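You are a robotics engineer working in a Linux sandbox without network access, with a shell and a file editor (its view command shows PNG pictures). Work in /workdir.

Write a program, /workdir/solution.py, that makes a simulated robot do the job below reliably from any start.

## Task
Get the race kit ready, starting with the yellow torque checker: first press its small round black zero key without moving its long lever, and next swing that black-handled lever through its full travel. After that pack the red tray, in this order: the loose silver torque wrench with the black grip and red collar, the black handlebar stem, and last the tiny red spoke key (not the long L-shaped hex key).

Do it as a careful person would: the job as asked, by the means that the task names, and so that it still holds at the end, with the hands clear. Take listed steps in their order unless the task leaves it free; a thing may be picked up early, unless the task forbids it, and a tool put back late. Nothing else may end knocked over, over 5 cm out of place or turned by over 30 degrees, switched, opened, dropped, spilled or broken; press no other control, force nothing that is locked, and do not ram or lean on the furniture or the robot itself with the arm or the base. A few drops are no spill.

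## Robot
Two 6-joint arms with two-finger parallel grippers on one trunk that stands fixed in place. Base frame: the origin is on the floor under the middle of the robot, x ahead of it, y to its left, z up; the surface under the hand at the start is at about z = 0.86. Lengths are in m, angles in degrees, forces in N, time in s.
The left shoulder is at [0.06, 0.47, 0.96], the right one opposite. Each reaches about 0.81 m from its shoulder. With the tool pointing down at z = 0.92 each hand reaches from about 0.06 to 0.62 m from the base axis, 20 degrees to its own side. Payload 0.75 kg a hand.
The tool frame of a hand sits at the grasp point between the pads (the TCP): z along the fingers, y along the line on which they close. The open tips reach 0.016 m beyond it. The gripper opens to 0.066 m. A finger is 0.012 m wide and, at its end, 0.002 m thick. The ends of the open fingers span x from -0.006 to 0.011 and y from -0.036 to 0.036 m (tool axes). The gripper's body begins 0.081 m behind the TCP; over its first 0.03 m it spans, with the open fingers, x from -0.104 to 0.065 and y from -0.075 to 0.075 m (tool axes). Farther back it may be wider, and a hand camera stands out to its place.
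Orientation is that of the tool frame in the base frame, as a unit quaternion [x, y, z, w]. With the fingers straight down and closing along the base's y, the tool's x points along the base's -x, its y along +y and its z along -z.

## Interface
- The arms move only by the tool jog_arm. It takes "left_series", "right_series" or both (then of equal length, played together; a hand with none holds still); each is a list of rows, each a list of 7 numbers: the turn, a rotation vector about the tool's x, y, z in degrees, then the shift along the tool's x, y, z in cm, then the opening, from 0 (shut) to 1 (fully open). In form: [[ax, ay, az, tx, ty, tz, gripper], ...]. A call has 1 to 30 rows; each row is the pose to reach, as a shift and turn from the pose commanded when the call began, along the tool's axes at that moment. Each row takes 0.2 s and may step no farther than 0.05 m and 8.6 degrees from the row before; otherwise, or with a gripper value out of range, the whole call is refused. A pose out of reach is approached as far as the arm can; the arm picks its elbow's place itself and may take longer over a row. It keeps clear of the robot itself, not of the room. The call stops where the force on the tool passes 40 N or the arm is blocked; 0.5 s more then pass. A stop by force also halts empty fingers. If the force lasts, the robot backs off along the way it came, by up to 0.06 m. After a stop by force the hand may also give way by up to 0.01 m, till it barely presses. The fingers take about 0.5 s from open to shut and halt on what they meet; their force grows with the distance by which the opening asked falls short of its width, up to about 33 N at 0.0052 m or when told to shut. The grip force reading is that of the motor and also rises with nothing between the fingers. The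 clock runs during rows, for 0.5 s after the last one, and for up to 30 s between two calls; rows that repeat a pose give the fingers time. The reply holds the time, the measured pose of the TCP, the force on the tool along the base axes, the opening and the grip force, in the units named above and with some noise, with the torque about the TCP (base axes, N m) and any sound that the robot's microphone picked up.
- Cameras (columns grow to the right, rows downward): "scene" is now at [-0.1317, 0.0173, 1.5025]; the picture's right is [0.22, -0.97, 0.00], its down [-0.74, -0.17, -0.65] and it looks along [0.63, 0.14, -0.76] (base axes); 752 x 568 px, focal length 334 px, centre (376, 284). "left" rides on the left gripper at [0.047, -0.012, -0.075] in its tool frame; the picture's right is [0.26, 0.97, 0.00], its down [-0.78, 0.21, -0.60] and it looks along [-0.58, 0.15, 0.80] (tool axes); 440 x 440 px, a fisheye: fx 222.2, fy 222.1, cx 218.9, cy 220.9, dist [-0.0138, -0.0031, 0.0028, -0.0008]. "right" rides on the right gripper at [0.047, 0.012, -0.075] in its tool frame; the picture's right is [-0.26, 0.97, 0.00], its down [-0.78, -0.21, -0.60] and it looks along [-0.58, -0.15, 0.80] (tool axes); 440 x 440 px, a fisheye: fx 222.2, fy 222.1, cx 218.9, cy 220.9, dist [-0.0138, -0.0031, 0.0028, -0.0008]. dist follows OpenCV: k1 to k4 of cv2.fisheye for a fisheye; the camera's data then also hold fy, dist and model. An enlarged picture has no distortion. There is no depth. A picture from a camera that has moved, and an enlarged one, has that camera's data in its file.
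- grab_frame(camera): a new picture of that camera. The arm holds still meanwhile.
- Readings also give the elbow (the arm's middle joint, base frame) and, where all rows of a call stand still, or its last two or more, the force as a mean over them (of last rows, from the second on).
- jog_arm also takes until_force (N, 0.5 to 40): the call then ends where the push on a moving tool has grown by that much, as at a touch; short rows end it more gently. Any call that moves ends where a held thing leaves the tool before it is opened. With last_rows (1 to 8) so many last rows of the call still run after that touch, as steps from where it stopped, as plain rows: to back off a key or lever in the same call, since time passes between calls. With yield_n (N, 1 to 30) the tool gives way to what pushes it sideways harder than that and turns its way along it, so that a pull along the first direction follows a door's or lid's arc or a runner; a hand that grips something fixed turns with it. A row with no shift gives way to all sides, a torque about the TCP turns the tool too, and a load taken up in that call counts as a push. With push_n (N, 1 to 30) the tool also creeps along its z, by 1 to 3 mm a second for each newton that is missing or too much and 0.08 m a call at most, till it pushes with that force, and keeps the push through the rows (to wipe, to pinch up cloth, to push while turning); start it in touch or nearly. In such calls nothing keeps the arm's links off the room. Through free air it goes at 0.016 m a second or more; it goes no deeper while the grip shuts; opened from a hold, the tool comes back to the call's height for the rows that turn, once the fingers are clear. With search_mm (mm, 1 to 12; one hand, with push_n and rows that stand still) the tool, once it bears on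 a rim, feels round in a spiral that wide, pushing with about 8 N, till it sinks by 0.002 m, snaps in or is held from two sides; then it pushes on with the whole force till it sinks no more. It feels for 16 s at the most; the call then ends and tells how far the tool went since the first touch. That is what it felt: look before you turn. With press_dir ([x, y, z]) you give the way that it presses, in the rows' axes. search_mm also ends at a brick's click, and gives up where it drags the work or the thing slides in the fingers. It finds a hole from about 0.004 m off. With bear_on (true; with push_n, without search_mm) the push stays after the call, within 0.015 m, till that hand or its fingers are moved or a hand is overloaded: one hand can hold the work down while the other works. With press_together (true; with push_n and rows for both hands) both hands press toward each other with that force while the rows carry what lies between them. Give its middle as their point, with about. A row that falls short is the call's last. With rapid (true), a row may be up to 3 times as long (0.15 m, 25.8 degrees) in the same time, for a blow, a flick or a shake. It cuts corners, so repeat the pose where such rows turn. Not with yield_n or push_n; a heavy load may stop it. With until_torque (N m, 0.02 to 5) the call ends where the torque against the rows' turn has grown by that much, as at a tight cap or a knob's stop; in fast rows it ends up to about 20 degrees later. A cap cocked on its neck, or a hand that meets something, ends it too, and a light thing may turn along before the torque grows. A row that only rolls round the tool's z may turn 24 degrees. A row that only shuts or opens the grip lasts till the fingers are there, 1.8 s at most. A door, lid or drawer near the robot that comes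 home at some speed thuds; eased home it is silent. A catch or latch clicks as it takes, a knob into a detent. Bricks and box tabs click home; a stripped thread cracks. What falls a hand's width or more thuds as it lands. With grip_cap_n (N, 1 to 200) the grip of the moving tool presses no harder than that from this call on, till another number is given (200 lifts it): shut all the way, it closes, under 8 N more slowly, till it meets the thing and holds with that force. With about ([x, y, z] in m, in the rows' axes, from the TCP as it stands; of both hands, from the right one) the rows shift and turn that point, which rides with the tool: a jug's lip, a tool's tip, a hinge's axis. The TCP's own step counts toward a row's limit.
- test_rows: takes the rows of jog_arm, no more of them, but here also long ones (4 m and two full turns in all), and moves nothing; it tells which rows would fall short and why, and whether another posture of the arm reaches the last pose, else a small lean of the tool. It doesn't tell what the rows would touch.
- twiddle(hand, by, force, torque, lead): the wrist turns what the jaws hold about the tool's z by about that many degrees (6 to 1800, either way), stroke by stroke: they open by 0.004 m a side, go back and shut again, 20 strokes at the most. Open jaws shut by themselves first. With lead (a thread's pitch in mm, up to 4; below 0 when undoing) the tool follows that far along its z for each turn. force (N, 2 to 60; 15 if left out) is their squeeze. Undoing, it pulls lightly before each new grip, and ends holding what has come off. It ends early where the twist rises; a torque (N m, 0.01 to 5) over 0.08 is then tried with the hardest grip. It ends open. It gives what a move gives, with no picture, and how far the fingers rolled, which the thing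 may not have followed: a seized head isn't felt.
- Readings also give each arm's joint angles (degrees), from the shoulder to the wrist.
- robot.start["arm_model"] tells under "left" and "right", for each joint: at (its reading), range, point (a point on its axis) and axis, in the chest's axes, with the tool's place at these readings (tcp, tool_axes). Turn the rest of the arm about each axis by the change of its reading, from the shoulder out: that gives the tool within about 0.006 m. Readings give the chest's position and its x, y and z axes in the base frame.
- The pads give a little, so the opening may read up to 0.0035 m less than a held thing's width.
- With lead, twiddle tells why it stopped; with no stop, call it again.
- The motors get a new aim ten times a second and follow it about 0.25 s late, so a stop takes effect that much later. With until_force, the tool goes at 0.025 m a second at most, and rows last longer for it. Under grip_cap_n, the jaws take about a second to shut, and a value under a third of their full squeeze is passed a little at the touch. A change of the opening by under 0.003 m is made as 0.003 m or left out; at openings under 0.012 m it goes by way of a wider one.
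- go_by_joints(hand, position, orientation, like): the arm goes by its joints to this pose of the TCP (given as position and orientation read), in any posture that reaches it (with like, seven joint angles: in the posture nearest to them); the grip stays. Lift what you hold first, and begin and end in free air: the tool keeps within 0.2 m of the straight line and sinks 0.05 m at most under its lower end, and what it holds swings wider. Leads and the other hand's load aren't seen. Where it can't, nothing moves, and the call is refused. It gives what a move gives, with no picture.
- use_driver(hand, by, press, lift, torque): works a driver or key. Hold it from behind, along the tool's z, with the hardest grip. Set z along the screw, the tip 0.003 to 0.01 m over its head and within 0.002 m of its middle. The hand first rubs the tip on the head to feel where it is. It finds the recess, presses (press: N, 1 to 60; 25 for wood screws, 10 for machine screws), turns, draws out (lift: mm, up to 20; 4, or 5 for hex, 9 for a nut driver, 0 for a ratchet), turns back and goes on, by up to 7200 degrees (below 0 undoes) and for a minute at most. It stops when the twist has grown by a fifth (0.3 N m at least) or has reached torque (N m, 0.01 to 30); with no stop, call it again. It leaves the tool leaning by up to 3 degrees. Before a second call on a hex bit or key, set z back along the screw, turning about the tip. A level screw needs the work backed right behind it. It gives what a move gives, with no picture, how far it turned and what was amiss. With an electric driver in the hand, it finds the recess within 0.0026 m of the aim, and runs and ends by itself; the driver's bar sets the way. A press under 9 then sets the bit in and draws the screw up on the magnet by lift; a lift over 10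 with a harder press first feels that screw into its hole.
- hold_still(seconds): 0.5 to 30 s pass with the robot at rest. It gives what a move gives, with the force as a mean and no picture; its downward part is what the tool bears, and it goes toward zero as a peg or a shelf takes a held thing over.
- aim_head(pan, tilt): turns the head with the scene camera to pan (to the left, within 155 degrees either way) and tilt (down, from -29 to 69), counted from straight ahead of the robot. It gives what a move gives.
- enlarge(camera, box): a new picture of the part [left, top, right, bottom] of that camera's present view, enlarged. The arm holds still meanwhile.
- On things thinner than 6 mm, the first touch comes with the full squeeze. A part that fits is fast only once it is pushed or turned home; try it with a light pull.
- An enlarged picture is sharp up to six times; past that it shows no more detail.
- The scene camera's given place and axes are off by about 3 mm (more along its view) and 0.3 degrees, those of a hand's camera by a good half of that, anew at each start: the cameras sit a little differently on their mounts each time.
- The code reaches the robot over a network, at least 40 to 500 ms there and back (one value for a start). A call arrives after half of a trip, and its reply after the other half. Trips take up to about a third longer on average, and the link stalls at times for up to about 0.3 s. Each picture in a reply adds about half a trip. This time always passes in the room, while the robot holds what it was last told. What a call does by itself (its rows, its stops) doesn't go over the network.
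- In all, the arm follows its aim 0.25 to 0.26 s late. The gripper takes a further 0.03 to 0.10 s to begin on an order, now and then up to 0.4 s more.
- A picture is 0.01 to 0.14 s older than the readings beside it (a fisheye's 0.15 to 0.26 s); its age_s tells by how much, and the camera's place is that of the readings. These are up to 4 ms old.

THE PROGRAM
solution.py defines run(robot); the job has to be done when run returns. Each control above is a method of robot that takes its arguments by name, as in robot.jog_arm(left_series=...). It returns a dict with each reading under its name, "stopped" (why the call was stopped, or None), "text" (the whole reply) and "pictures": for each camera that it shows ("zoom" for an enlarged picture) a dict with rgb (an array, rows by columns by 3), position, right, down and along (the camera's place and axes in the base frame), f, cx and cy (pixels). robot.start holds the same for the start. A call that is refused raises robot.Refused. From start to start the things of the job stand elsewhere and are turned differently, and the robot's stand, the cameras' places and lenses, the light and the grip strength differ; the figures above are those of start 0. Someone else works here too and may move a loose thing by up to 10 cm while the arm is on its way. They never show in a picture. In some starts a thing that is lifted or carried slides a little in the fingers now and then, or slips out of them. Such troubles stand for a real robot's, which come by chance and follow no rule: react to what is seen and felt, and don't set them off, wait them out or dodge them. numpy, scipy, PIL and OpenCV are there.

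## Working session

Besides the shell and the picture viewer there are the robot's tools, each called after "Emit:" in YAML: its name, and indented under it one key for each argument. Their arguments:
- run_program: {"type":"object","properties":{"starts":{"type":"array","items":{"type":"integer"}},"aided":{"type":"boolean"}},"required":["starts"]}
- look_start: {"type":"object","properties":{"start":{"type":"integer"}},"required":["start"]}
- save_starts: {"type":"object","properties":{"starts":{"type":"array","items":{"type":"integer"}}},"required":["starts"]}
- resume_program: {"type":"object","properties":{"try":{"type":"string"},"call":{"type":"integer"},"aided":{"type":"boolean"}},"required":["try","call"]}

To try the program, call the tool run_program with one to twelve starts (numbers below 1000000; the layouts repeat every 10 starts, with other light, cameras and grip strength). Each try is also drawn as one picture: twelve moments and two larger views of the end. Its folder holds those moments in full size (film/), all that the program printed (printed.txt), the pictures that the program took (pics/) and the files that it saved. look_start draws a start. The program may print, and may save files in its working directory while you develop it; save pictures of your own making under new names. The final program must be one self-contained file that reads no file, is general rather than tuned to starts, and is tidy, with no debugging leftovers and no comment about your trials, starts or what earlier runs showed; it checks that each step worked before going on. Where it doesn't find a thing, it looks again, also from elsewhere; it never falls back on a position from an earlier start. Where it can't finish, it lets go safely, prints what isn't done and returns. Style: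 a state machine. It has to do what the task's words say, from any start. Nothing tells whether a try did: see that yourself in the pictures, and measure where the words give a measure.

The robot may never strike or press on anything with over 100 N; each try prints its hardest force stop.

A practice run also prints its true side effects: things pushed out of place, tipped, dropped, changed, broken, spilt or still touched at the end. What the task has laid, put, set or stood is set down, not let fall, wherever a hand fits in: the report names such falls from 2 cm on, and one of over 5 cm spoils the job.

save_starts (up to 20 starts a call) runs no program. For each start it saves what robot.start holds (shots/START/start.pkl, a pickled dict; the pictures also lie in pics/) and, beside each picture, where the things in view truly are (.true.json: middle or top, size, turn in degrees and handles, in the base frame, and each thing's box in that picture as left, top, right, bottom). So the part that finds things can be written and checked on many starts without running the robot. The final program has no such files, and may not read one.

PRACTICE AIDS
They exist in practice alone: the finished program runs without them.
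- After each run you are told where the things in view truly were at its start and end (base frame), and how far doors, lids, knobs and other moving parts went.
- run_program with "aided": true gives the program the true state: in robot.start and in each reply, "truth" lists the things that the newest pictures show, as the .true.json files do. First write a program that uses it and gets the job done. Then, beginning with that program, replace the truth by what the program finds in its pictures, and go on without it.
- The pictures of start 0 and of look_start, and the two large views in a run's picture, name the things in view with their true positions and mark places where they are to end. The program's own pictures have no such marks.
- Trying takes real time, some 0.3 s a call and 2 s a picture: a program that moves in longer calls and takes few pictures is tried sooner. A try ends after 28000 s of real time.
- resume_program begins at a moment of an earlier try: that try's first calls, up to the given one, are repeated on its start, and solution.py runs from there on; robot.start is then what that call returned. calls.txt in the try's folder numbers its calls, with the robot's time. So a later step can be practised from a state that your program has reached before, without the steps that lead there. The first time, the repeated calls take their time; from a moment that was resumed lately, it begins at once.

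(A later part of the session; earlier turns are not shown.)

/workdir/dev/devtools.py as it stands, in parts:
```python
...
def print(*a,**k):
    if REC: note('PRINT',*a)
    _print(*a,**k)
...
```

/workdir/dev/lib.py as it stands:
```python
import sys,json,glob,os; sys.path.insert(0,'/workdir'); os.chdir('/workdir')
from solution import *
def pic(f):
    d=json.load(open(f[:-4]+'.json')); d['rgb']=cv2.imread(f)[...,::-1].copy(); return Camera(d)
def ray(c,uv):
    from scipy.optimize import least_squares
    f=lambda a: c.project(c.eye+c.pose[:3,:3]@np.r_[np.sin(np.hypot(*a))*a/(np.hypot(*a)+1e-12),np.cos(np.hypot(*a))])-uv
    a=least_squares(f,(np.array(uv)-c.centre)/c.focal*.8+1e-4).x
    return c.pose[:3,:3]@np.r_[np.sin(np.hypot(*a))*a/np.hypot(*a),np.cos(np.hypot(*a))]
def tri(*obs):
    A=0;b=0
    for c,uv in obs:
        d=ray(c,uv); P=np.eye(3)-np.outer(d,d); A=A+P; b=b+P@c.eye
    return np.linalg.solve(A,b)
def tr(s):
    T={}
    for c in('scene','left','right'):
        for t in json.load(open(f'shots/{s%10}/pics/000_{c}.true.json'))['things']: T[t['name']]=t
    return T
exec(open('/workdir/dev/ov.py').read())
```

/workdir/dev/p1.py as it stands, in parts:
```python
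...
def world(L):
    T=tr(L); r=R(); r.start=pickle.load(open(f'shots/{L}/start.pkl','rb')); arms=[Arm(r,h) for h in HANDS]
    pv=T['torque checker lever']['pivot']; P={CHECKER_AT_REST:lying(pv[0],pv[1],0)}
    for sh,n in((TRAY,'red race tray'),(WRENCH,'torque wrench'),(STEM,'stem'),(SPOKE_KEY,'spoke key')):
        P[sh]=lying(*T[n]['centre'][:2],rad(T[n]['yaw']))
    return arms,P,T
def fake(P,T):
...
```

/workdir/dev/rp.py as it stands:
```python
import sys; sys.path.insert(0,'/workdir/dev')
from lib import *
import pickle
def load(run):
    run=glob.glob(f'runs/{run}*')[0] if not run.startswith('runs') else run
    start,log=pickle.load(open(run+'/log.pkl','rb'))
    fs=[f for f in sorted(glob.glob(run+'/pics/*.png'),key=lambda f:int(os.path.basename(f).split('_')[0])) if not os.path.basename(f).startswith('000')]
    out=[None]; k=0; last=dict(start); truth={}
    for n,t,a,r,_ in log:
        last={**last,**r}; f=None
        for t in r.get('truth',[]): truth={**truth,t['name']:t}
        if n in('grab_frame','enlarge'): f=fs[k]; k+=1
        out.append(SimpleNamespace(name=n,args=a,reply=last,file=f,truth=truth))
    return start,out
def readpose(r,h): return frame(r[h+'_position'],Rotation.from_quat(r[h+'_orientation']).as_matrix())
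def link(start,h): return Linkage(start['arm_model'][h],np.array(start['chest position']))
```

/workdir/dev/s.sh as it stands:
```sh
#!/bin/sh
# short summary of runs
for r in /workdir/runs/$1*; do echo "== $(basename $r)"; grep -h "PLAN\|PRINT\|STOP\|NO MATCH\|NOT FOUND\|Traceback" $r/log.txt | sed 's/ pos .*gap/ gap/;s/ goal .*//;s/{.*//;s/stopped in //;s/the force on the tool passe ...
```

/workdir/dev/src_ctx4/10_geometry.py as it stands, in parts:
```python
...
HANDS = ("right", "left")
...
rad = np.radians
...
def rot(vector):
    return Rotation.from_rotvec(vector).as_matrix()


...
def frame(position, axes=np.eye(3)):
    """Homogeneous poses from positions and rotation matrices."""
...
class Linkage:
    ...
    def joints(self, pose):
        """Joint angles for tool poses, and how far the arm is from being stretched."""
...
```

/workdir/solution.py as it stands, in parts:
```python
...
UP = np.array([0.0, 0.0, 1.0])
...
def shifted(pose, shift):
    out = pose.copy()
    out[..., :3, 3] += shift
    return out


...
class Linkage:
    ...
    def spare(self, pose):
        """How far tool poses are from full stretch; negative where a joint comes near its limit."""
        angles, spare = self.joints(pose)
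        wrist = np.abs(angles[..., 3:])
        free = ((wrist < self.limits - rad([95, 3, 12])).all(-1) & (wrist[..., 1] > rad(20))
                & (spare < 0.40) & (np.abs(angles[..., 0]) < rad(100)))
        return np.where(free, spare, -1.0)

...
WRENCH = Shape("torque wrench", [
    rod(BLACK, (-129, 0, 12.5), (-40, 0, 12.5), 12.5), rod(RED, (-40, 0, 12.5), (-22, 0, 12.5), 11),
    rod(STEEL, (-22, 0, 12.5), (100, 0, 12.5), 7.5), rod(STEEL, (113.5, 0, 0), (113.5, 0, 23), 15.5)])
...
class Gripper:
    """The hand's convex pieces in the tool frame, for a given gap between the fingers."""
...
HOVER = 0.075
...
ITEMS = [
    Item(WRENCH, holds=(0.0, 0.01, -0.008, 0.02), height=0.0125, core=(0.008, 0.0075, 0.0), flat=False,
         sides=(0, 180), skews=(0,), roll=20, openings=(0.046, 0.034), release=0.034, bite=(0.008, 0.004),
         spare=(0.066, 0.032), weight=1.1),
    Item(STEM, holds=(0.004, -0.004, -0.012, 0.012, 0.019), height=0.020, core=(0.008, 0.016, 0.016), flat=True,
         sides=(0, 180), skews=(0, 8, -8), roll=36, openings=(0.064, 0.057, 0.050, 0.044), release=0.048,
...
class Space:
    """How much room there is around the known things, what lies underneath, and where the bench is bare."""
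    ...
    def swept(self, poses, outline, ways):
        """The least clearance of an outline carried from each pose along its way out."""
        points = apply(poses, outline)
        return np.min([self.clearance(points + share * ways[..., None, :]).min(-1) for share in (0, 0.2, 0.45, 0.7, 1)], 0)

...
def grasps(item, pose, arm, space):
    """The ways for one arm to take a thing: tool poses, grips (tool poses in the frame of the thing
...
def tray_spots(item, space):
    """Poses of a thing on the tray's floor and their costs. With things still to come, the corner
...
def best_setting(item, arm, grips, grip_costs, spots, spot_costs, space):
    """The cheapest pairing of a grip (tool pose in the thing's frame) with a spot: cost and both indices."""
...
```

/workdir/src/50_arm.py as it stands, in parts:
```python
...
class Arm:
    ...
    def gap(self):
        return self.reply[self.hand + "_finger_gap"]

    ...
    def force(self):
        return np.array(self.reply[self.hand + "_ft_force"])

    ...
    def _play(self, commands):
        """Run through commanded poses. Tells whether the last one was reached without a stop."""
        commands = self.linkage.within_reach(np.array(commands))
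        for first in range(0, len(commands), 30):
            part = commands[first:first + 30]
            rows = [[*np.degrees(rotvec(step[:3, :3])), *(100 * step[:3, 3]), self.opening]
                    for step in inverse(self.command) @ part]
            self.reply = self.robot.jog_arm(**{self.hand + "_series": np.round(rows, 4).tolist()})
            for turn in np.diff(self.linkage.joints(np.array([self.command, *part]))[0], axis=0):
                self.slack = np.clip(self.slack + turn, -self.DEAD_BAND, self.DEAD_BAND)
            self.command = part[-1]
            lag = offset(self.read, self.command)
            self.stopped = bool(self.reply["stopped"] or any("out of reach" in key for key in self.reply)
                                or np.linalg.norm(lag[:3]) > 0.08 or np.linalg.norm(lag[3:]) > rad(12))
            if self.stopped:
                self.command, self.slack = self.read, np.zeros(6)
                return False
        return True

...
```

Emit:
run_program:
  starts: [38,21,40,43,45,46,47,48]
  aided: true

```text
start 38: the program ran to its end; ended at 633 s after 407 calls; force stops 1, the hardest at 40 N; side effects: none; picture: runs/012_start38/film.png
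truly, at the start (base frame, m): torque checker zero key middle [0.53, -0.128, 0.925], slid to -0.0 (shut 0.0, open 0.004); torque checker lever middle [0.585, -0.218, 0.945], turned to 0.0 degrees (shut 0.0, open 30.0); torque wrench middle [0.342, -0.248, 0.876], turned 100.0 degrees; race tray top [0.382, 0.146, 0.864], turned 92.0 degrees; stem middle [0.595, 0.059, 0.88], turned 120.0 degrees; spoke key middle [0.532, -0.229, 0.866], turned -40.0 degrees; microfibre cloth middle [0.358, -0.093, 0.861], its own corners [[0.285, -0.014, 0.861], [0.281, -0.161, 0.864], [0.428, -0.169, 0.861], [0.432, -0.022, 0.863]], 100% lying open; brake pad middle [0.6, 0.41, 0.862], turned -90.0 degrees; red race tray middle [0.382, 0.146, 0.885], turned 92.0 degrees
truly, at the end (base frame, m): torque checker zero key middle [0.53, -0.128, 0.925], slid to -0.0 (shut 0.0, open 0.004); torque checker lever middle [0.585, -0.218, 0.945], turned to 0.0 degrees (shut 0.0, open 30.0); torque wrench middle [0.378, 0.147, 0.88], turned 91.0 degrees; race tray top [0.383, 0.148, 0.864], turned 91.0 degrees; stem middle [0.431, 0.126, 0.885], turned 90.0 degrees; spoke key middle [0.319, 0.1, 0.871], turned 16.0 degrees
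truly, parts that move: torque checker zero key slides from 0 (shut) to 4 (open) mm: -0 at the start, -0 to 4 on the way, -0 at the end; torque checker lever turns from 0 (shut) to 30 (open) degrees: 0 at the start, 0 to 30 on the way, 0 at the end; chains drawer slides from 0 (shut) to 470 (open) mm: 0 at the start, 0 to 0 on the way, 0 at the end; cassettes drawer slides from 0 (shut) to 470 (open) mm: 0 at the start, 0 to 0 on the way, 0 at the end; chainrings drawer slides from 0 (shut) to 470 (open) mm: 0 at the start, 0 to 0 on the way, 0 at the end; thickness gauge plunger slides from 0 (shut) to 45 (open) mm: -0 at the start, -0 to -0 on the way, -0 at the end
inspect: there is no place for the torque wrench as it is held
inspect: there is no place for the torque wrench as it is held
The race kit is ready.

start 21: the program ran to its end; ended at 419 s after 310 calls; force stops 0; side effects: none; picture: runs/012_start21/film.png
truly, at the start (base frame, m): torque checker zero key middle [0.48, -0.078, 0.925], slid to -0.0 (shut 0.0, open 0.004); torque checker lever middle [0.535, -0.168, 0.945], turned to 0.0 degrees (shut 0.0, open 30.0); torque wrench middle [0.327, -0.153, 0.876], turned 102.0 degrees; race tray top [0.36, 0.2, 0.864], turned 0.0 degrees; stem middle [0.535, 0.059, 0.88], turned 0.0 degrees; spoke key middle [0.405, -0.187, 0.866], turned 45.0 degrees; microfibre cloth middle [0.308, -0.043, 0.861], its own corners [[0.235, 0.036, 0.861], [0.231, -0.111, 0.863], [0.378, -0.119, 0.861], [0.382, 0.028, 0.863]], 100% lying open; brake pad middle [0.55, 0.46, 0.862], turned -90.0 degrees; red race tray middle [0.36, 0.2, 0.885], turned 0.0 degrees; hex key middle [0.571, 0.315, 0.869], turned -80.0 degrees; brake pad middle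 [0.6, 0.51, 0.862], turned -60.0 degrees
truly, at the end (base frame, m): torque checker zero key middle [0.48, -0.078, 0.925], slid to -0.0 (shut 0.0, open 0.004); torque checker lever middle [0.535, -0.168, 0.945], turned to 0.1 degrees (shut 0.0, open 30.0); torque wrench middle [0.359, 0.249, 0.88], turned -2.0 degrees; race tray top [0.36, 0.2, 0.864], turned 0.0 degrees; stem middle [0.41, 0.186, 0.885], turned -179.0 degrees; spoke key middle [0.28, 0.186, 0.871], turned 44.0 degrees; red race tray middle [0.36, 0.2, 0.885], turned 0.0 degrees; clamped wheel middle [0.5, -0.76, 1.27], turned to 0.0 degrees (shut 0.0, open 360.0); brake pad middle [0.55, 0.46, 0.862], turned -90.0 degrees; hex key middle [0.571, 0.315, 0.869], turned -80.0 degrees
truly, parts that move: torque checker zero key slides from 0 (shut) to 4 (open) mm: -0 at the start, -0 to 4 on the way, -0 at the end; torque checker lever turns from 0 (shut) to 30 (open) degrees: 0 at the start, 0 to 30 on the way, 0.1 at the end; clamped wheel turns from 0 (shut) to 360 (open) degrees: 0 at the start, 0 to 0 on the way, 0 at the end; chains drawer slides from 0 (shut) to 470 (open) mm: 0 at the start, 0 to 0 on the way, 0 at the end; cassettes drawer slides from 0 (shut) to 470 (open) mm: 0 at the start, 0 to 0 on the way, 0 at the end; thickness gauge plunger slides from 0 (shut) to 45 (open) mm: -0 at the start, -0 to -0 on the way, -0 at the end
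The race kit is ready.

start 40: the program ran to its end; ended at 408 s after 277 calls; force stops 0; side effects: none; picture: runs/012_start40/film.png
truly, at the start (base frame, m): torque checker zero key middle [0.48, -0.078, 0.925], slid to -0.0 (shut 0.0, open 0.004); torque checker lever middle [0.535, -0.168, 0.945], turned to 0.0 degrees (shut 0.0, open 30.0); torque wrench middle [0.384, -0.199, 0.875], turned 151.0 degrees; race tray top [0.36, 0.2, 0.864], turned 0.0 degrees; stem middle [0.561, 0.118, 0.88], turned 102.0 degrees; spoke key middle [0.394, -0.062, 0.867], turned -134.0 degrees; red race tray middle [0.36, 0.2, 0.885], turned 0.0 degrees; microfibre cloth middle [0.308, -0.043, 0.861], its own corners [[0.235, 0.036, 0.861], [0.231, -0.111, 0.863], [0.378, -0.119, 0.861], [0.382, 0.028, 0.863]], 100% lying open
truly, at the end (base frame, m): torque checker zero key middle [0.48, -0.078, 0.925], slid to -0.0 (shut 0.0, open 0.004); torque checker lever middle [0.535, -0.168, 0.945], turned to 0.1 degrees (shut 0.0, open 30.0); torque wrench middle [0.361, 0.248, 0.88], turned -179.0 degrees; race tray top [0.36, 0.202, 0.864], turned 0.0 degrees; stem middle [0.41, 0.184, 0.885], turned 179.0 degrees; spoke key middle [0.298, 0.171, 0.871], turned -116.0 degrees; clamped wheel middle [0.5, -0.76, 1.27], turned to 0.0 degrees (shut 0.0, open 360.0); red race tray middle [0.36, 0.202, 0.885], turned 0.0 degrees; brake pad middle [0.55, 0.46, 0.862], turned -90.0 degrees; hex key middle [0.571, 0.315, 0.869], turned -80.0 degrees
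truly, parts that move: torque checker zero key slides from 0 (shut) to 4 (open) mm: -0 at the start, -0 to 4 on the way, -0 at the end; torque checker lever turns from 0 (shut) to 30 (open) degrees: 0 at the start, 0 to 30 on the way, 0.1 at the end; clamped wheel turns from 0 (shut) to 360 (open) degrees: 0 at the start, 0 to 0 on the way, 0 at the end; chains drawer slides from 0 (shut) to 470 (open) mm: 0 at the start, 0 to 0 on the way, 0 at the end; cassettes drawer slides from 0 (shut) to 470 (open) mm: 0 at the start, 0 to 0 on the way, 0 at the end; scale tare key slides from 0 (shut) to 4 (open) mm: -0 at the start, -0 to -0 on the way, -0 at the end; thickness gauge plunger slides from 0 (shut) to 45 (open) mm: -0 at the start, -0 to -0 on the way, -0 at the end
grasp: the stem is not where it was
The race kit is ready.

start 43: the program ran to its end; ended at 597 s after 356 calls; force stops 0; side effects: none; picture: runs/012_start43/film.png
truly, at the start (base frame, m): torque checker zero key middle [0.48, -0.078, 0.925], slid to -0.0 (shut 0.0, open 0.004); torque checker lever middle [0.535, -0.168, 0.945], turned to 0.0 degrees (shut 0.0, open 30.0); torque wrench middle [0.284, -0.177, 0.876], turned 108.0 degrees; race tray top [0.36, 0.2, 0.864], turned 0.0 degrees; stem middle [0.535, 0.059, 0.88], turned 0.0 degrees; spoke key middle [0.472, -0.147, 0.866], turned -94.0 degrees; microfibre cloth middle [0.308, -0.043, 0.861], its own corners [[0.235, 0.036, 0.861], [0.231, -0.111, 0.864], [0.378, -0.119, 0.861], [0.382, 0.028, 0.863]], 100% lying open; brake pad middle [0.55, 0.46, 0.862], turned -90.0 degrees; red race tray middle [0.36, 0.2, 0.885], turned 0.0 degrees; hex key middle [0.571, 0.315, 0.869], turned -80.0 degrees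; brake pad middle [0.6, 0.51, 0.862], turned -60.0 degrees
truly, at the end (base frame, m): torque checker zero key middle [0.48, -0.078, 0.925], slid to -0.0 (shut 0.0, open 0.004); torque checker lever middle [0.535, -0.168, 0.945], turned to 0.1 degrees (shut 0.0, open 30.0); torque wrench middle [0.36, 0.248, 0.88], turned -3.0 degrees; race tray top [0.36, 0.202, 0.864], turned 0.0 degrees; stem middle [0.408, 0.184, 0.885], turned -15.0 degrees; spoke key middle [0.297, 0.17, 0.871], turned -166.0 degrees; red race tray middle [0.36, 0.202, 0.885], turned 0.0 degrees; clamped wheel middle [0.5, -0.76, 1.27], turned to 0.0 degrees (shut 0.0, open 360.0); brake pad middle [0.55, 0.46, 0.862], turned -90.0 degrees; hex key middle [0.571, 0.315, 0.869], turned -80.0 degrees
truly, parts that move: torque checker zero key slides from 0 (shut) to 4 (open) mm: -0 at the start, -0 to 4 on the way, -0 at the end; torque checker lever turns from 0 (shut) to 30 (open) degrees: 0 at the start, 0 to 30 on the way, 0.1 at the end; clamped wheel turns from 0 (shut) to 360 (open) degrees: 0 at the start, 0 to 0 on the way, 0 at the end; chains drawer slides from 0 (shut) to 470 (open) mm: 0 at the start, 0 to 0 on the way, 0 at the end; scale tare key slides from 0 (shut) to 4 (open) mm: -0 at the start, -0 to -0 on the way, -0 at the end; cassettes drawer slides from 0 (shut) to 470 (open) mm: 0 at the start, 0 to 0 on the way, 0 at the end; thickness gauge plunger slides from 0 (shut) to 45 (open) mm: -0 at the start, -0 to -0 on the way, -0 at the end
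carry: the spoke key is not in the fingers
grasp: the spoke key is not where it was
The race kit is ready.

start 45: the program ran to its end; ended at 371 s after 263 calls; force stops 0; side effects: none; picture: runs/012_start45/film.png
truly, at the start (base frame, m): torque checker zero key middle [0.48, -0.078, 0.925], slid to -0.0 (shut 0.0, open 0.004); torque checker lever middle [0.535, -0.168, 0.945], turned to 0.0 degrees (shut 0.0, open 30.0); torque wrench middle [0.368, -0.279, 0.875], turned -160.0 degrees; race tray top [0.328, 0.208, 0.864], turned 91.0 degrees; stem middle [0.535, 0.059, 0.88], turned 0.0 degrees; spoke key middle [0.373, -0.127, 0.867], turned 168.0 degrees; red race tray middle [0.328, 0.208, 0.885], turned 91.0 degrees; microfibre cloth middle [0.308, -0.043, 0.861], its own corners [[0.235, 0.036, 0.861], [0.231, -0.111, 0.863], [0.378, -0.119, 0.861], [0.382, 0.028, 0.863]], 100% lying open
truly, at the end (base frame, m): torque checker zero key middle [0.48, -0.078, 0.925], slid to -0.0 (shut 0.0, open 0.004); torque checker lever middle [0.535, -0.168, 0.945], turned to 0.1 degrees (shut 0.0, open 30.0); torque wrench middle [0.376, 0.209, 0.88], turned 89.0 degrees; race tray top [0.329, 0.208, 0.864], turned 91.0 degrees; stem middle [0.31, 0.254, 0.885], turned 92.0 degrees; spoke key middle [0.301, 0.128, 0.871], turned -88.0 degrees; red race tray middle [0.329, 0.208, 0.885], turned 91.0 degrees; clamped wheel middle [0.5, -0.76, 1.27], turned to 0.0 degrees (shut 0.0, open 360.0); brake pad middle [0.55, 0.46, 0.862], turned -90.0 degrees; hex key middle [0.571, 0.315, 0.869], turned -80.0 degrees
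truly, parts that move: torque checker zero key slides from 0 (shut) to 4 (open) mm: -0 at the start, -0 to 4 on the way, -0 at the end; torque checker lever turns from 0 (shut) to 30 (open) degrees: 0 at the start, 0 to 30 on the way, 0.1 at the end; clamped wheel turns from 0 (shut) to 360 (open) degrees: 0 at the start, 0 to 0 on the way, 0 at the end; chains drawer slides from 0 (shut) to 470 (open) mm: 0 at the start, 0 to 0 on the way, 0 at the end; scale tare key slides from 0 (shut) to 4 (open) mm: -0 at the start, -0 to -0 on the way, -0 at the end; thickness gauge plunger slides from 0 (shut) to 45 (open) mm: -0 at the start, -0 to -0 on the way, -0 at the end; cassettes drawer slides from 0 (shut) to 470 (open) mm: 0 at the start, 0 to 0 on the way, 0 at the end
The race kit is ready.

start 46: the program ran to its end; ended at 403 s after 267 calls; force stops 0; side effects: none; picture: runs/012_start46/film.png
truly, at the start (base frame, m): torque checker zero key middle [0.48, -0.078, 0.925], slid to -0.0 (shut 0.0, open 0.004); torque checker lever middle [0.535, -0.168, 0.945], turned to 0.0 degrees (shut 0.0, open 30.0); torque wrench middle [0.375, -0.178, 0.875], turned -173.0 degrees; race tray top [0.36, 0.2, 0.864], turned 0.0 degrees; stem middle [0.535, 0.059, 0.88], turned 0.0 degrees; spoke key middle [0.397, 0.005, 0.867], turned -125.0 degrees; microfibre cloth middle [0.308, -0.043, 0.861], its own corners [[0.235, 0.036, 0.861], [0.231, -0.111, 0.863], [0.378, -0.119, 0.861], [0.382, 0.028, 0.863]], 100% lying open; brake pad middle [0.55, 0.46, 0.862], turned -90.0 degrees; red race tray middle [0.36, 0.2, 0.885], turned 0.0 degrees; hex key middle [0.571, 0.315, 0.869], turned -80.0 degrees; brake pad middle [0.6, 0.51, 0.862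], turned -60.0 degrees
truly, at the end (base frame, m): torque checker zero key middle [0.48, -0.078, 0.925], slid to -0.0 (shut 0.0, open 0.004); torque checker lever middle [0.535, -0.168, 0.945], turned to 0.0 degrees (shut 0.0, open 30.0); torque wrench middle [0.359, 0.248, 0.88], turned -3.0 degrees; race tray top [0.36, 0.2, 0.864], turned 0.0 degrees; stem middle [0.411, 0.182, 0.885], turned -179.0 degrees; spoke key middle [0.279, 0.179, 0.871], turned 180.0 degrees; clamped wheel middle [0.5, -0.76, 1.27], turned to 0.0 degrees (shut 0.0, open 360.0); red race tray middle [0.36, 0.2, 0.885], turned 0.0 degrees; brake pad middle [0.55, 0.46, 0.862], turned -90.0 degrees; hex key middle [0.571, 0.315, 0.869], turned -80.0 degrees
truly, parts that move: torque checker zero key slides from 0 (shut) to 4 (open) mm: -0 at the start, -0 to 4 on the way, -0 at the end; torque checker lever turns from 0 (shut) to 30 (open) degrees: 0 at the start, 0 to 30 on the way, 0 at the end; clamped wheel turns from 0 (shut) to 360 (open) degrees: 0 at the start, 0 to 0 on the way, 0 at the end; chains drawer slides from 0 (shut) to 470 (open) mm: 0 at the start, 0 to 0 on the way, 0 at the end; scale tare key slides from 0 (shut) to 4 (open) mm: -0 at the start, -0 to -0 on the way, -0 at the end; cassettes drawer slides from 0 (shut) to 470 (open) mm: 0 at the start, 0 to 0 on the way, 0 at the end; thickness gauge plunger slides from 0 (shut) to 45 (open) mm: -0 at the start, -0 to -0 on the way, -0 at the end
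The race kit is ready.

start 47: the program ran to its end; ended at 431 s after 313 calls; force stops 0; side effects: none; picture: runs/012_start47/film.png
truly, at the start (base frame, m): torque checker zero key middle [0.48, -0.078, 0.925], slid to -0.0 (shut 0.0, open 0.004); torque checker lever middle [0.535, -0.168, 0.945], turned to 0.0 degrees (shut 0.0, open 30.0); torque wrench middle [0.39, -0.259, 0.875], turned -176.0 degrees; race tray top [0.36, 0.2, 0.864], turned 0.0 degrees; stem middle [0.535, 0.059, 0.88], turned 0.0 degrees; spoke key middle [0.412, -0.194, 0.866], turned 28.0 degrees; microfibre cloth middle [0.308, -0.043, 0.861], its own corners [[0.235, 0.036, 0.861], [0.231, -0.111, 0.863], [0.378, -0.119, 0.861], [0.382, 0.028, 0.863]], 100% lying open; brake pad middle [0.55, 0.46, 0.862], turned -90.0 degrees; red race tray middle [0.36, 0.2, 0.885], turned 0.0 degrees; hex key middle [0.571, 0.315, 0.869], turned -80.0 degrees; brake pad middle [0.6, 0.51, 0.862], turned -60.0 degrees
truly, at the end (base frame, m): torque checker zero key middle [0.48, -0.078, 0.925], slid to -0.0 (shut 0.0, open 0.004); torque checker lever middle [0.535, -0.168, 0.945], turned to 0.0 degrees (shut 0.0, open 30.0); torque wrench middle [0.361, 0.251, 0.88], turned -3.0 degrees; race tray top [0.36, 0.202, 0.864], turned -1.0 degrees; stem middle [0.408, 0.186, 0.885], turned -1.0 degrees; spoke key middle [0.282, 0.186, 0.871], turned 0.0 degrees; red race tray middle [0.36, 0.202, 0.885], turned -1.0 degrees; clamped wheel middle [0.5, -0.76, 1.27], turned to 0.0 degrees (shut 0.0, open 360.0); brake pad middle [0.55, 0.46, 0.862], turned -90.0 degrees; hex key middle [0.571, 0.315, 0.869], turned -80.0 degrees
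truly, parts that move: torque checker zero key slides from 0 (shut) to 4 (open) mm: -0 at the start, -0 to 4 on the way, -0 at the end; torque checker lever turns from 0 (shut) to 30 (open) degrees: 0 at the start, 0 to 30 on the way, 0 at the end; clamped wheel turns from 0 (shut) to 360 (open) degrees: 0 at the start, 0 to 0 on the way, 0 at the end; chains drawer slides from 0 (shut) to 470 (open) mm: 0 at the start, 0 to 0 on the way, 0 at the end; scale tare key slides from 0 (shut) to 4 (open) mm: -0 at the start, -0 to -0 on the way, -0 at the end; cassettes drawer slides from 0 (shut) to 470 (open) mm: 0 at the start, 0 to 0 on the way, 0 at the end; thickness gauge plunger slides from 0 (shut) to 45 (open) mm: -0 at the start, -0 to -0 on the way, -0 at the end
The race kit is ready.

start 48: the program ran to its end; ended at 345 s after 225 calls; force stops 3, the hardest at 51 N; side effects: none; picture: runs/012_start48/film.png
truly, at the start (base frame, m): torque checker zero key middle [0.53, -0.128, 0.925], slid to -0.0 (shut 0.0, open 0.004); torque checker lever middle [0.585, -0.218, 0.945], turned to 0.0 degrees (shut 0.0, open 30.0); torque wrench middle [0.342, -0.248, 0.876], turned 100.0 degrees; race tray top [0.382, 0.146, 0.864], turned 92.0 degrees; stem middle [0.595, 0.059, 0.88], turned 120.0 degrees; spoke key middle [0.532, -0.229, 0.866], turned -40.0 degrees; microfibre cloth middle [0.358, -0.093, 0.861], its own corners [[0.285, -0.014, 0.861], [0.281, -0.161, 0.864], [0.428, -0.169, 0.861], [0.432, -0.022, 0.863]], 100% lying open; brake pad middle [0.6, 0.41, 0.862], turned -90.0 degrees; red race tray middle [0.382, 0.146, 0.885], turned 92.0 degrees
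truly, at the end (base frame, m): torque checker zero key middle [0.53, -0.128, 0.925], slid to -0.0 (shut 0.0, open 0.004); torque checker lever middle [0.585, -0.218, 0.945], turned to 0.0 degrees (shut 0.0, open 30.0); torque wrench middle [0.324, 0.123, 0.88], turned 90.0 degrees; race tray top [0.367, 0.135, 0.864], turned 93.0 degrees; stem middle [0.414, 0.187, 0.885], turned -103.0 degrees; spoke key middle [0.402, 0.072, 0.871], turned 3.0 degrees
truly, parts that move: torque checker zero key slides from 0 (shut) to 4 (open) mm: -0 at the start, -0 to 4 on the way, -0 at the end; torque checker lever turns from 0 (shut) to 30 (open) degrees: 0 at the start, 0 to 30 on the way, 0 at the end; chains drawer slides from 0 (shut) to 470 (open) mm: 0 at the start, 0 to 0 on the way, 0 at the end; cassettes drawer slides from 0 (shut) to 470 (open) mm: 0 at the start, 0 to 0 on the way, 0 at the end; chainrings drawer slides from 0 (shut) to 470 (open) mm: 0 at the start, 0 to 0 on the way, 0 at the end; thickness gauge plunger slides from 0 (shut) to 45 (open) mm: -0 at the start, -0 to -0 on the way, -0 at the end; scale tare key slides from 0 (shut) to 4 (open) mm: -0 at the start, -0 to -0 on the way, -0 at the end
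grasp: the stem is not where it was
The race kit is ready.
```

```bash
cd /workdir; dev/s.sh 012_start[34][38] 30; awk '/PLAN wrench/{f=1} f{print; n++} n>52{exit}' runs/012_start48/log.txt | sed -n '18,53p' | cut -c1-230
```

```text
== 012_start38
#86 PLAN wrench right relay cost 20.1 tilt0 roll0 open 46 spare 225/195 -> 144/119 room 45
#131 PLAN wrench left tray cost 8.0 tilt40 roll0 open 46 spare 73/87 -> 212/190 room 8
#156 look NO MATCH shift [0. 0. 0.] [0. 0. 0.]
PRINT inspect: there is no place for the wrench as it is held
#177 PLAN wrench left tray cost 8.1 tilt40 roll0 open 46 spare 71/85 -> 212/190 room 10
#202 look NO MATCH shift [0. 0. 0.] [0. 0. 0.]
PRINT inspect: there is no place for the wrench as it is held
#222 PLAN wrench left tray cost 8.3 tilt40 roll0 open 46 spare 70/84 -> 233/210 room 11
#240 t388 grasp/move l n7 gap 15.3 spare 77 STOP row 6 (left hand):  40 N 
#248 look NO MATCH shift [0. 0. 0.] [0. 0. 0.]
#268 PLAN stem left tray cost 4.8 tilt30 roll12 open 64 spare 31/49 -> 153/130 room 13
#314 PLAN spoke key right relay cost 5.4 tilt12 roll1 open 62 spare 87/65 -> 137/112 room 12
#358 PLAN spoke key left tray cost 1.8 tilt16 roll0 open 62 spare 55/35 -> 118/95 room 21
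#385 look NO MATCH shift [0. 0. 0.] [0. 0. 0.]
PRINT The race kit is ready.
== 012_start43
#87 PLAN wrench right relay cost 5.7 tilt0 roll0 open 46 spare 218/189 -> 134/109 room 45
#131 PLAN wrench left tray cost 2.7 tilt20 roll0 open 46 spare 90/92 -> 156/132 room 45
#174 PLAN stem left tray cost 11.3 tilt25 roll16 open 57 spare 41/40 -> 187/160 room 6
#220 PLAN spoke key right relay cost 5.9 tilt5 roll5 open 52 spare 82/60 -> 74/52 room 8
#242 t406 carry/go r n54 gap 0.0 spare 56 STOP row 10 (right hand): the held thing left the tool
PRINT carry: the spoke key is not in the fingers
#249 PLAN spoke key right relay cost 3.6 tilt4 roll0 open 62 spare 126/102 -> 83/60 room 28
PRINT grasp: the spoke key is not where it was
#268 PLAN spoke key right relay cost 3.5 tilt4 roll0 open 62 spare 159/134 -> 82/60 room 31
#314 PLAN spoke key left tray cost 0.3 tilt0 roll0 open 62 spare 72/50 -> 201/172 room 45
PRINT The race kit is ready.
== 012_start48
#68 t112 swing_lever/draw r n4 gap 23.9 spare 260 STOP row 4 (right hand):  40 N 
#83 PLAN wrench right tray cost 19.5 tilt32 roll0 open 46 spare 264/237 -> 34/17 room 45
#108 look NO MATCH shift [0. 0. 0.] [0. 0. 0.]
#110 t172 set_down/descend/move r n2 gap 15.2 spare 8 STOP row 2 (right hand):  40 N 
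#111 t173 set_down/descend/move r n2 gap 15.2 spare 16 STOP row 2 (right hand):  51 N 
#124 PLAN stem left tray cost 2.8 tilt37 roll8 open 64 spare 45/76 -> 76/58 room 15
PRINT grasp: the stem is not where it was
#135 PLAN stem left tray cost 2.9 tilt38 roll-12 open 64 spare 55/39 -> 73/55 room 25
#180 PLAN spoke key right tray cost 3.3 tilt32 roll0 open 62 spare 171/149 -> 58/41 room 16
PRINT The race kit is ready.
#100 t158 grasp/ease r n1 pos [350.5 -252.7 881.6] lag [-4.9 4.5 -0.8] F [-1.3 -1.5 -2.4] gap 46.0 spare 273 
#101 t159 grasp/grip r n4 pos [350.5 -252.6 881.7] lag [-4.9 4.6 -0.7] F [-2.9 -0.6 -0.4] gap 15.2 spare 273 
#102 t161 grasp/move r n7 pos [352.1 -255. 958.8] err [2.3 -1.1 2.1] lag [-5.5 2.9 -11.9] F [1.6 2. -13.9] gap 15.2 spare 244 
#104 look matched shift [-0. -0. -0.] [-0. 0. 0.]
#105 fit red tray [386.9 148. 860.] yaw 92.3 tilt 0.0 q0.98 v1.00 moved [0.5 0. 0.] [0. 0. 0.] truth err [4.9 2. 0.] yaw 92.0 tilt 0
#105 fit wrench [351.5 -250.1 941.2] yaw 99.8 tilt 0.4 q0.65 v0.51 moved [0.8 -4.9 3.7] [0. 0. 0.] truth err [5.5 0. -0.3] yaw 100.0 tilt 0
#105 goal (array([339., 138.]), '89') held [5.1 -0. 18.] true in hand [-2.4 5.4 7.6]
#106 t168 carry/go r n15 pos [345.3 134.5 981.8] err [6.6 1.6 24.8] lag [4.4 2.1 -0.7] F [-13.6 -26.5 -9.8] gap 15.2 spare 4 
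#108 look NO MATCH shift [0. 0. 0.] [0. 0. 0.]
#109 fit red tray [387.4 148. 860.] yaw 92.3 tilt 0.0 q0.98 v0.72 moved [1. 0. 0.] [0. 0. 0.] truth err [5.4 2. 0.] yaw 92.0 tilt 0
#109 fit wrench [346.1 142.8 962.8] yaw 89.3 tilt 0.5 q0.68 v0.63 moved [0. 2.9 -1.2] [0.9 -0. 0.] truth err [4. 3.9 0.3] yaw 89.0 tilt 1
#109 goal (array([339., 138.]), '89') held [3.3 -0. 20.5] true in hand [0.3 3.9 8.]
#110 t172 set_down/descend/move r n2 pos [340.7 130.7 939.2] err [2. 0.4 -32.9] lag [8. 5.3 -48.3] F [-13. -22.3 -8.9] gap 15.2 spare 8 STOP stopped in row 2 (right hand): the force on the tool passed its limit at 40 N (the readin
#111 t173 set_down/descend/move r n2 pos [340.2 126. 904.5] err [1.5 -4.3 -24.7] lag [5.8 -0.6 -38.4] F [-15.6 -28.5 -7.6] gap 15.2 spare 16 STOP stopped in row 2 (right hand): the force on the tool passed its limit at 51 N (the r
#112 t174 set_down/descend/move r n2 pos [336.6 125.1 885.9] err [-2.1 -5.2 -8.6] lag [2.7 -2.2 -22.3] F [16.5 27.2 -2.5] gap 15.2 spare 36 
#113 t175 set_down/descend/move r n1 pos [335.1 131.2 888.7] err [-3.6 0.9 5.8] lag [-1.2 -1.9 -1.3] F [-11.6 -22.5 -1.9] gap 15.2 spare 36 
#114 t176 set_down/descend/move r n1 pos [340.1 132.5 886.6] err [1.4 2.2 0.9] lag [-3.5 2. -0.5] F [-15.2 -25.2 -4.4] gap 15.2 spare 33 
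#115 t177 set_down/descend/move r n1 pos [339.9 130.5 885.5] err [1.2 0.2 1.9] lag [-1.8 2.7 -12.1] F [14.7 26.1 1.] gap 15.2 spare 35 
#116 t178 set_down/descend/move r n1 pos [339.6 130.5 885.4] err [0.9 0.1 2.9] lag [2.5 0.7 6.7] F [-7. -16.9 1.3] gap 15.2 spare 35 
#117 t179 set_down/let_go/ease r n1 pos [339.2 130.3 885.2] lag [3.4 4.4 13.8] F [10.3 16.7 11.6] gap 15.2 spare 42 
#118 t181 set_down/let_go/grip r n4 pos [341.3 129.9 885.9] lag [5.5 3.9 14.5] F [1.6 0.5 1.1] gap 34.2 spare 42 
#119 t183 set_down/let_go r n7 pos [337. 112.4 940.9] err [-3.6 -3.7 -25.9] lag [-2.2 0.8 -23.7] F [1.3 1.9 -8.1] gap 34.2 spare 47 
#120 t190 survey/park/go r n25 pos [214.9 -504. 1083.1] err [-5.1 -4. -36.9] lag [1.6 0.1 -5.1] F [9.1 -2.2 5.4] gap 34.2 spare 251 
#121 t191 survey/park/go/rise/move r n4 pos [215.8 -506.2 1117.8] err [0.8 -2.3 -2.2] lag [-3.5 -0.6 -5.9] F [-4.9 3.2 -9.2] gap 34.2 spare 218 
#124 found checker [594. -87.3 860.] yaw 0.0 tilt 0.0 q0.85 v1.00 
#124 found red tray [371.1 136.5 860.] yaw 93.1 tilt 0.0 q0.91 v1.00 truth err [4.1 1.5 0.] yaw 93.0 tilt 0
#124 found wrench [329.8 125.4 864.] yaw 89.8 tilt 0.0 q0.60 v1.00 truth err [6.8 2.4 -3.5] yaw 90.0 tilt 0
#124 found stem [600.5 63.8 860.] yaw 120.4 tilt 0.0 q0.92 v1.00 truth err [6.1 3.7 0.] yaw 120.0 tilt 0
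#124 slit spoke key [538.2 -226.6 860.] yaw 138.0 tilt 0.0 q0.89 v1.00 truth err [6.2 2.4 0.] yaw -40.0 tilt 0
#124 found spoke key [539.1 -226.4 860.] yaw 138.0 tilt 0.0 q0.99 v1.00 truth err [7.1 2.6 0.] yaw -40.0 tilt 0
#124 PLAN stem left tray cost 2.8 tilt37 roll8 open 64 spare 45/76 -> 76/58 room 15 goal [416. 187.] -102 tcp [6. -0. 26.]
#125 t197 approach/grip l n4 pos [216.3 498.5 1122.2] lag [-0.3 -0.2 -0.4] F [1.4 -0.5 0.9] gap 65.9 spare 213 
#126 t203 approach/go l n20 pos [555.9 110. 964.4] err [-3.9 -0.7 3.4] lag [-2.7 2.8 -3.5] F [-18. 12.1 -1.5] gap 65.9 spare 78 
#128 look matched shift [-0.2 -0.3 -1.9] [0.1 0.1 -0.1]
#128 fit stem [631.4 106.1 860.] yaw 123.4 tilt 0.0 q0.85 v0.99 moved [30.8 42.4 0.] [0. 0. 3.] truth err [8. 3.1 0.] yaw 122.0 tilt 0
PRINT grasp: the stem is not where it was
```

```bash
cd /workdir; cat > dev/g1.py <<'E'
from rp import *
rows=[]
for f in sorted(glob.glob('runs/01[012]*/log.pkl')):
    start,log=pickle.load(open(f,'rb')); L={h:link(start,h) for h in HANDS}; cmd={h:readpose(start,h) for h in HANDS}; prev=dict(cmd)
    tags={}
    for l in open(f.replace('.pkl','.txt')):
        w=l.split()
        if len(w)>3 and w[0][0]=='#' and w[1][0]=='t': tags[int(w[0][1:])]=w[2]
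    for k,(n,t,a,r,_) in enumerate(log):
        if n!='jog_arm': continue
        h='left' if 'left_series' in a else 'right'; R=np.array(a[h+'_series'])
        path=[cmd[h]]+[cmd[h]@frame(x[3:6]/100,rot(rad(x[:3]))) for x in R]
        new=path[-1]; rd=readpose(r,h); q=L[h].joints(np.array(path))[0]; qr,sp=L[h].joints(rd); qp=L[h].joints(prev[h])[0]
        stopped=bool(r['stopped'] or any('out of reach' in x for x in r)); gap=r[h+'_finger_gap']
        load=(1 if .012<gap<.018 else 2 if .03<gap<.036 else 0) if R[-1,6]==0 else 0
        # how far each joint's command last ran in one direction
        run=np.zeros(3)
        for j in range(3):
            d=np.diff(q[:,j])[::-1]; d=d[np.abs(d)>1e-5]
            if len(d): s=np.sign(d[0]); e=np.argmax(np.r_[np.sign(d)!=s,True]); run[j]=d[:e].sum()
        tag=tags.get(k+1,'')
        if not stopped: rows.append(dict(run=f[5:17],k=k+1,tag=tag,h=h,load=load,lag=np.degrees(q[-1]-qr),q=qr,sp=sp,last=np.degrees(run),moved=np.degrees(qr-qp)[:3],tcp=rd[:3,3]-L[h].shoulder,F=np.array(r[h+'_ft_force']),dz=(new[:3,3]-rd[:3,3])[2]))
        cmd[h]=rd if stopped else new; prev[h]=rd
pickle.dump(rows,open('dev/lag.pkl','wb')); print(len(rows))
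E
cat > dev/g2.py <<'E'
import pickle,numpy as np
np.set_printoptions(suppress=True,precision=2,linewidth=200)
R=[r for r in pickle.load(open('/workdir/dev/lag.pkl','rb')) if r['tag'] and not any(w in r['tag'] for w in('swing','press','grip','ease')) and r['tcp'][2]>-.055]
for j in (0,1,2):
  print('joint',j)
  for load in (0,1,2):
    for s in (1,-1):
        S=[r for r in R if r['load']==load and s*r['last'][j]>(1.5,3,2)[j] and s*r['moved'][j]>.5 or 0]
        if len(S)<5: continue
        rr=np.array([np.hypot(*r['tcp'][:2]) for r in S]); y=np.array([r['lag'][j] for r in S])
        if j==2: rr=rr-.3058*np.cos([r['q'][1] for r in S])
        A=np.c_[np.ones(len(S)),rr-(.5 if j<2 else .3)]; c=np.linalg.lstsq(A,y,rcond=None)[0]
        print('  load',load,'dir',s,'n',len(S),'r',rr.min().round(2),rr.max().round(2),'lag@mid %.2f slope %.2f rms %.2f'%(*c,(A@c-y).std()))
E
cd dev; python3 g1.py; python3 g2.py
```

```text
3584
joint 0
  load 0 dir 1 n 182 r 0.15 0.63 lag@mid 0.36 slope 3.25 rms 0.98
  load 0 dir -1 n 179 r 0.15 0.62 lag@mid -0.06 slope -3.88 rms 0.62
  load 1 dir 1 n 35 r 0.34 0.67 lag@mid 0.12 slope 0.52 rms 0.17
  load 1 dir -1 n 6 r 0.36 0.62 lag@mid -0.37 slope 2.04 rms 0.12
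  load 2 dir 1 n 9 r 0.41 0.62 lag@mid 0.02 slope 0.34 rms 0.15
  load 2 dir -1 n 15 r 0.33 0.66 lag@mid -0.15 slope 0.87 rms 0.21
joint 1
  load 0 dir 1 n 234 r 0.15 0.67 lag@mid 0.39 slope -1.73 rms 0.40
  load 0 dir -1 n 344 r 0.15 0.67 lag@mid -1.91 slope -4.37 rms 0.39
  load 1 dir 1 n 19 r 0.34 0.67 lag@mid -0.25 slope -8.51 rms 0.40
  load 1 dir -1 n 43 r 0.33 0.64 lag@mid -2.61 slope -6.77 rms 0.41
  load 2 dir -1 n 27 r 0.33 0.66 lag@mid -1.97 slope -6.23 rms 0.41
joint 2
  load 0 dir 1 n 246 r 0.24 0.42 lag@mid 0.19 slope 4.70 rms 0.46
  load 0 dir -1 n 376 r 0.18 0.42 lag@mid -0.77 slope 2.99 rms 0.53
  load 1 dir 1 n 32 r 0.19 0.41 lag@mid 0.33 slope -1.44 rms 0.27
  load 1 dir -1 n 40 r 0.22 0.42 lag@mid -0.73 slope 9.38 rms 0.94
  load 2 dir 1 n 27 r 0.25 0.39 lag@mid 0.32 slope -0.72 rms 0.36
  load 2 dir -1 n 8 r 0.35 0.41 lag@mid 0.86 slope -15.20 rms 0.51
```

```bash
cd /workdir; cat > dev/p2.py <<'E'
from p1 import *
import solution as S
arms,P,T=world(8); item=ITEMS[0]
for dx,dy in((0,0),(.005,.003),(.01,.008)):
  Q={s:shifted(p,[dx,dy,0]) for s,p in P.items()}
  g,eye=fake(Q,T); sp=Space([(s,p) for s,p in Q.items() if s is not item.shape],g,eye)
  spots=tray_spots(item,sp); a=arms[0]
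  for holds in (item.holds,(-.02,),(-.05,)):
    it=item._replace(holds=holds,roll=1)
    e=grasps(it,Q[WRENCH],a,sp); pit=np.degrees(np.arccos(-e.grips[:,2,2])).round()
    for p in (28,32,36,40,44):
        m=pit==p
        if not m.any(): continue
        c,gi,si=best_setting(it,a,e.grips[m],e.costs[m],*spots,sp); put=spots[0][si]@e.grips[m][gi]
        print(dx,holds[0],p,'n',m.sum(),'cost %.1f grip %.1f spot %.1f'%(c,e.costs[m][gi],spots[1][si]),'spare %.0f/%.0f'%(1e3*a.linkage.spare(put),1e3*a.linkage.spare(shifted(put,HOVER*UP))),'room %.0f'%(1e3*sp.swept(put,Gripper(item.release).outline,HOVER*UP)),(spots[0][si][:2,3]*1e3).round(),(e.grips[m][gi][:3,3]*1e3).round())
E
cd dev; python3 p2.py | head -32
```

```text
0 0.0 28 n 20 cost 39.0 grip 1.2 spot 5.3 spare 26/8 room 7 [326. 136.] [ 6.  0. 20.]
0 -0.02 28 n 72 cost 14.0 grip 1.3 spot 5.7 spare 40/22 room 12 [334. 136.] [-26.   0.  20.]
0 -0.02 32 n 45 cost 7.0 grip 1.6 spot 2.1 spare 45/28 room 11 [334. 144.] [-27.  -0.  20.]
0 -0.02 36 n 19 cost 5.1 grip 1.9 spot 2.2 spare 53/36 room 19 [342. 145.] [-27.   0.  19.]
0 -0.05 28 n 72 cost 4.5 grip 1.2 spot 2.2 spare 54/36 room 16 [342. 145.] [-56.   0.  20.]
0 -0.05 32 n 44 cost 4.1 grip 1.5 spot 2.2 spare 66/49 room 16 [342. 145.] [-57.   0.  20.]
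0 -0.05 36 n 19 cost 4.2 grip 1.9 spot 2.2 spare 78/61 room 15 [342. 145.] [-57.   0.  19.]
0 -0.05 40 n 1 cost 10.9 grip 2.1 spot 5.1 spare 59/43 room 8 [398. 139.] [-55.   0.  21.]
0.005 0.0 28 n 20 cost inf grip 1.0 spot 8.2 spare -222/-1000 room -2 [475. 144.] [ 3. -0. 22.]
0.005 -0.02 28 n 72 cost 19.7 grip 1.3 spot 6.0 spare 35/17 room 12 [339. 139.] [-26.   0.  20.]
0.005 -0.02 32 n 45 cost 10.2 grip 1.6 spot 2.3 spare 40/23 room 12 [339. 147.] [-27.  -0.  20.]
0.005 -0.02 36 n 19 cost 5.7 grip 1.9 spot 2.4 spare 47/31 room 19 [347. 148.] [-27.   0.  19.]
0.005 -0.05 28 n 72 cost 5.0 grip 1.2 spot 2.4 spare 49/31 room 16 [347. 148.] [-56.  -0.  20.]
0.005 -0.05 32 n 44 cost 4.5 grip 1.5 spot 2.3 spare 61/44 room 15 [339. 147.] [-57.  -0.  20.]
0.005 -0.05 36 n 19 cost 4.2 grip 1.9 spot 1.9 spare 64/47 room 20 [363. 148.] [-57.  -0.  19.]
0.005 -0.05 40 n 1 cost 10.8 grip 2.1 spot 5.2 spare 63/48 room 8 [387. 141.] [-55.  -0.  21.]
0.01 0.0 28 n 20 cost inf grip 1.0 spot 8.2 spare -229/-1000 room -2 [480. 149.] [ 3. -0. 22.]
0.01 -0.02 28 n 72 cost 30.0 grip 1.3 spot 6.0 spare 28/10 room 12 [344. 144.] [-26.   0.  20.]
0.01 -0.02 32 n 45 cost 13.8 grip 1.6 spot 6.0 spare 40/23 room 11 [344. 144.] [-27.   0.  20.]
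0.01 -0.02 36 n 19 cost 7.3 grip 2.0 spot 2.3 spare 45/29 room 11 [344. 152.] [-27.  -0.  19.]
0.01 -0.05 28 n 72 cost 7.3 grip 1.2 spot 2.3 spare 47/29 room 9 [344. 152.] [-56.   0.  20.]
0.01 -0.05 32 n 44 cost 4.9 grip 1.5 spot 2.3 spare 54/37 room 15 [344. 152.] [-57.  -0.  20.]
0.01 -0.05 36 n 19 cost 4.6 grip 1.9 spot 1.9 spare 57/40 room 20 [368. 153.] [-57.  -0.  19.]
0.01 -0.05 40 n 1 cost 11.2 grip 2.1 spot 5.2 spare 56/41 room 8 [392. 146.] [-55.  -0.  21.]
```

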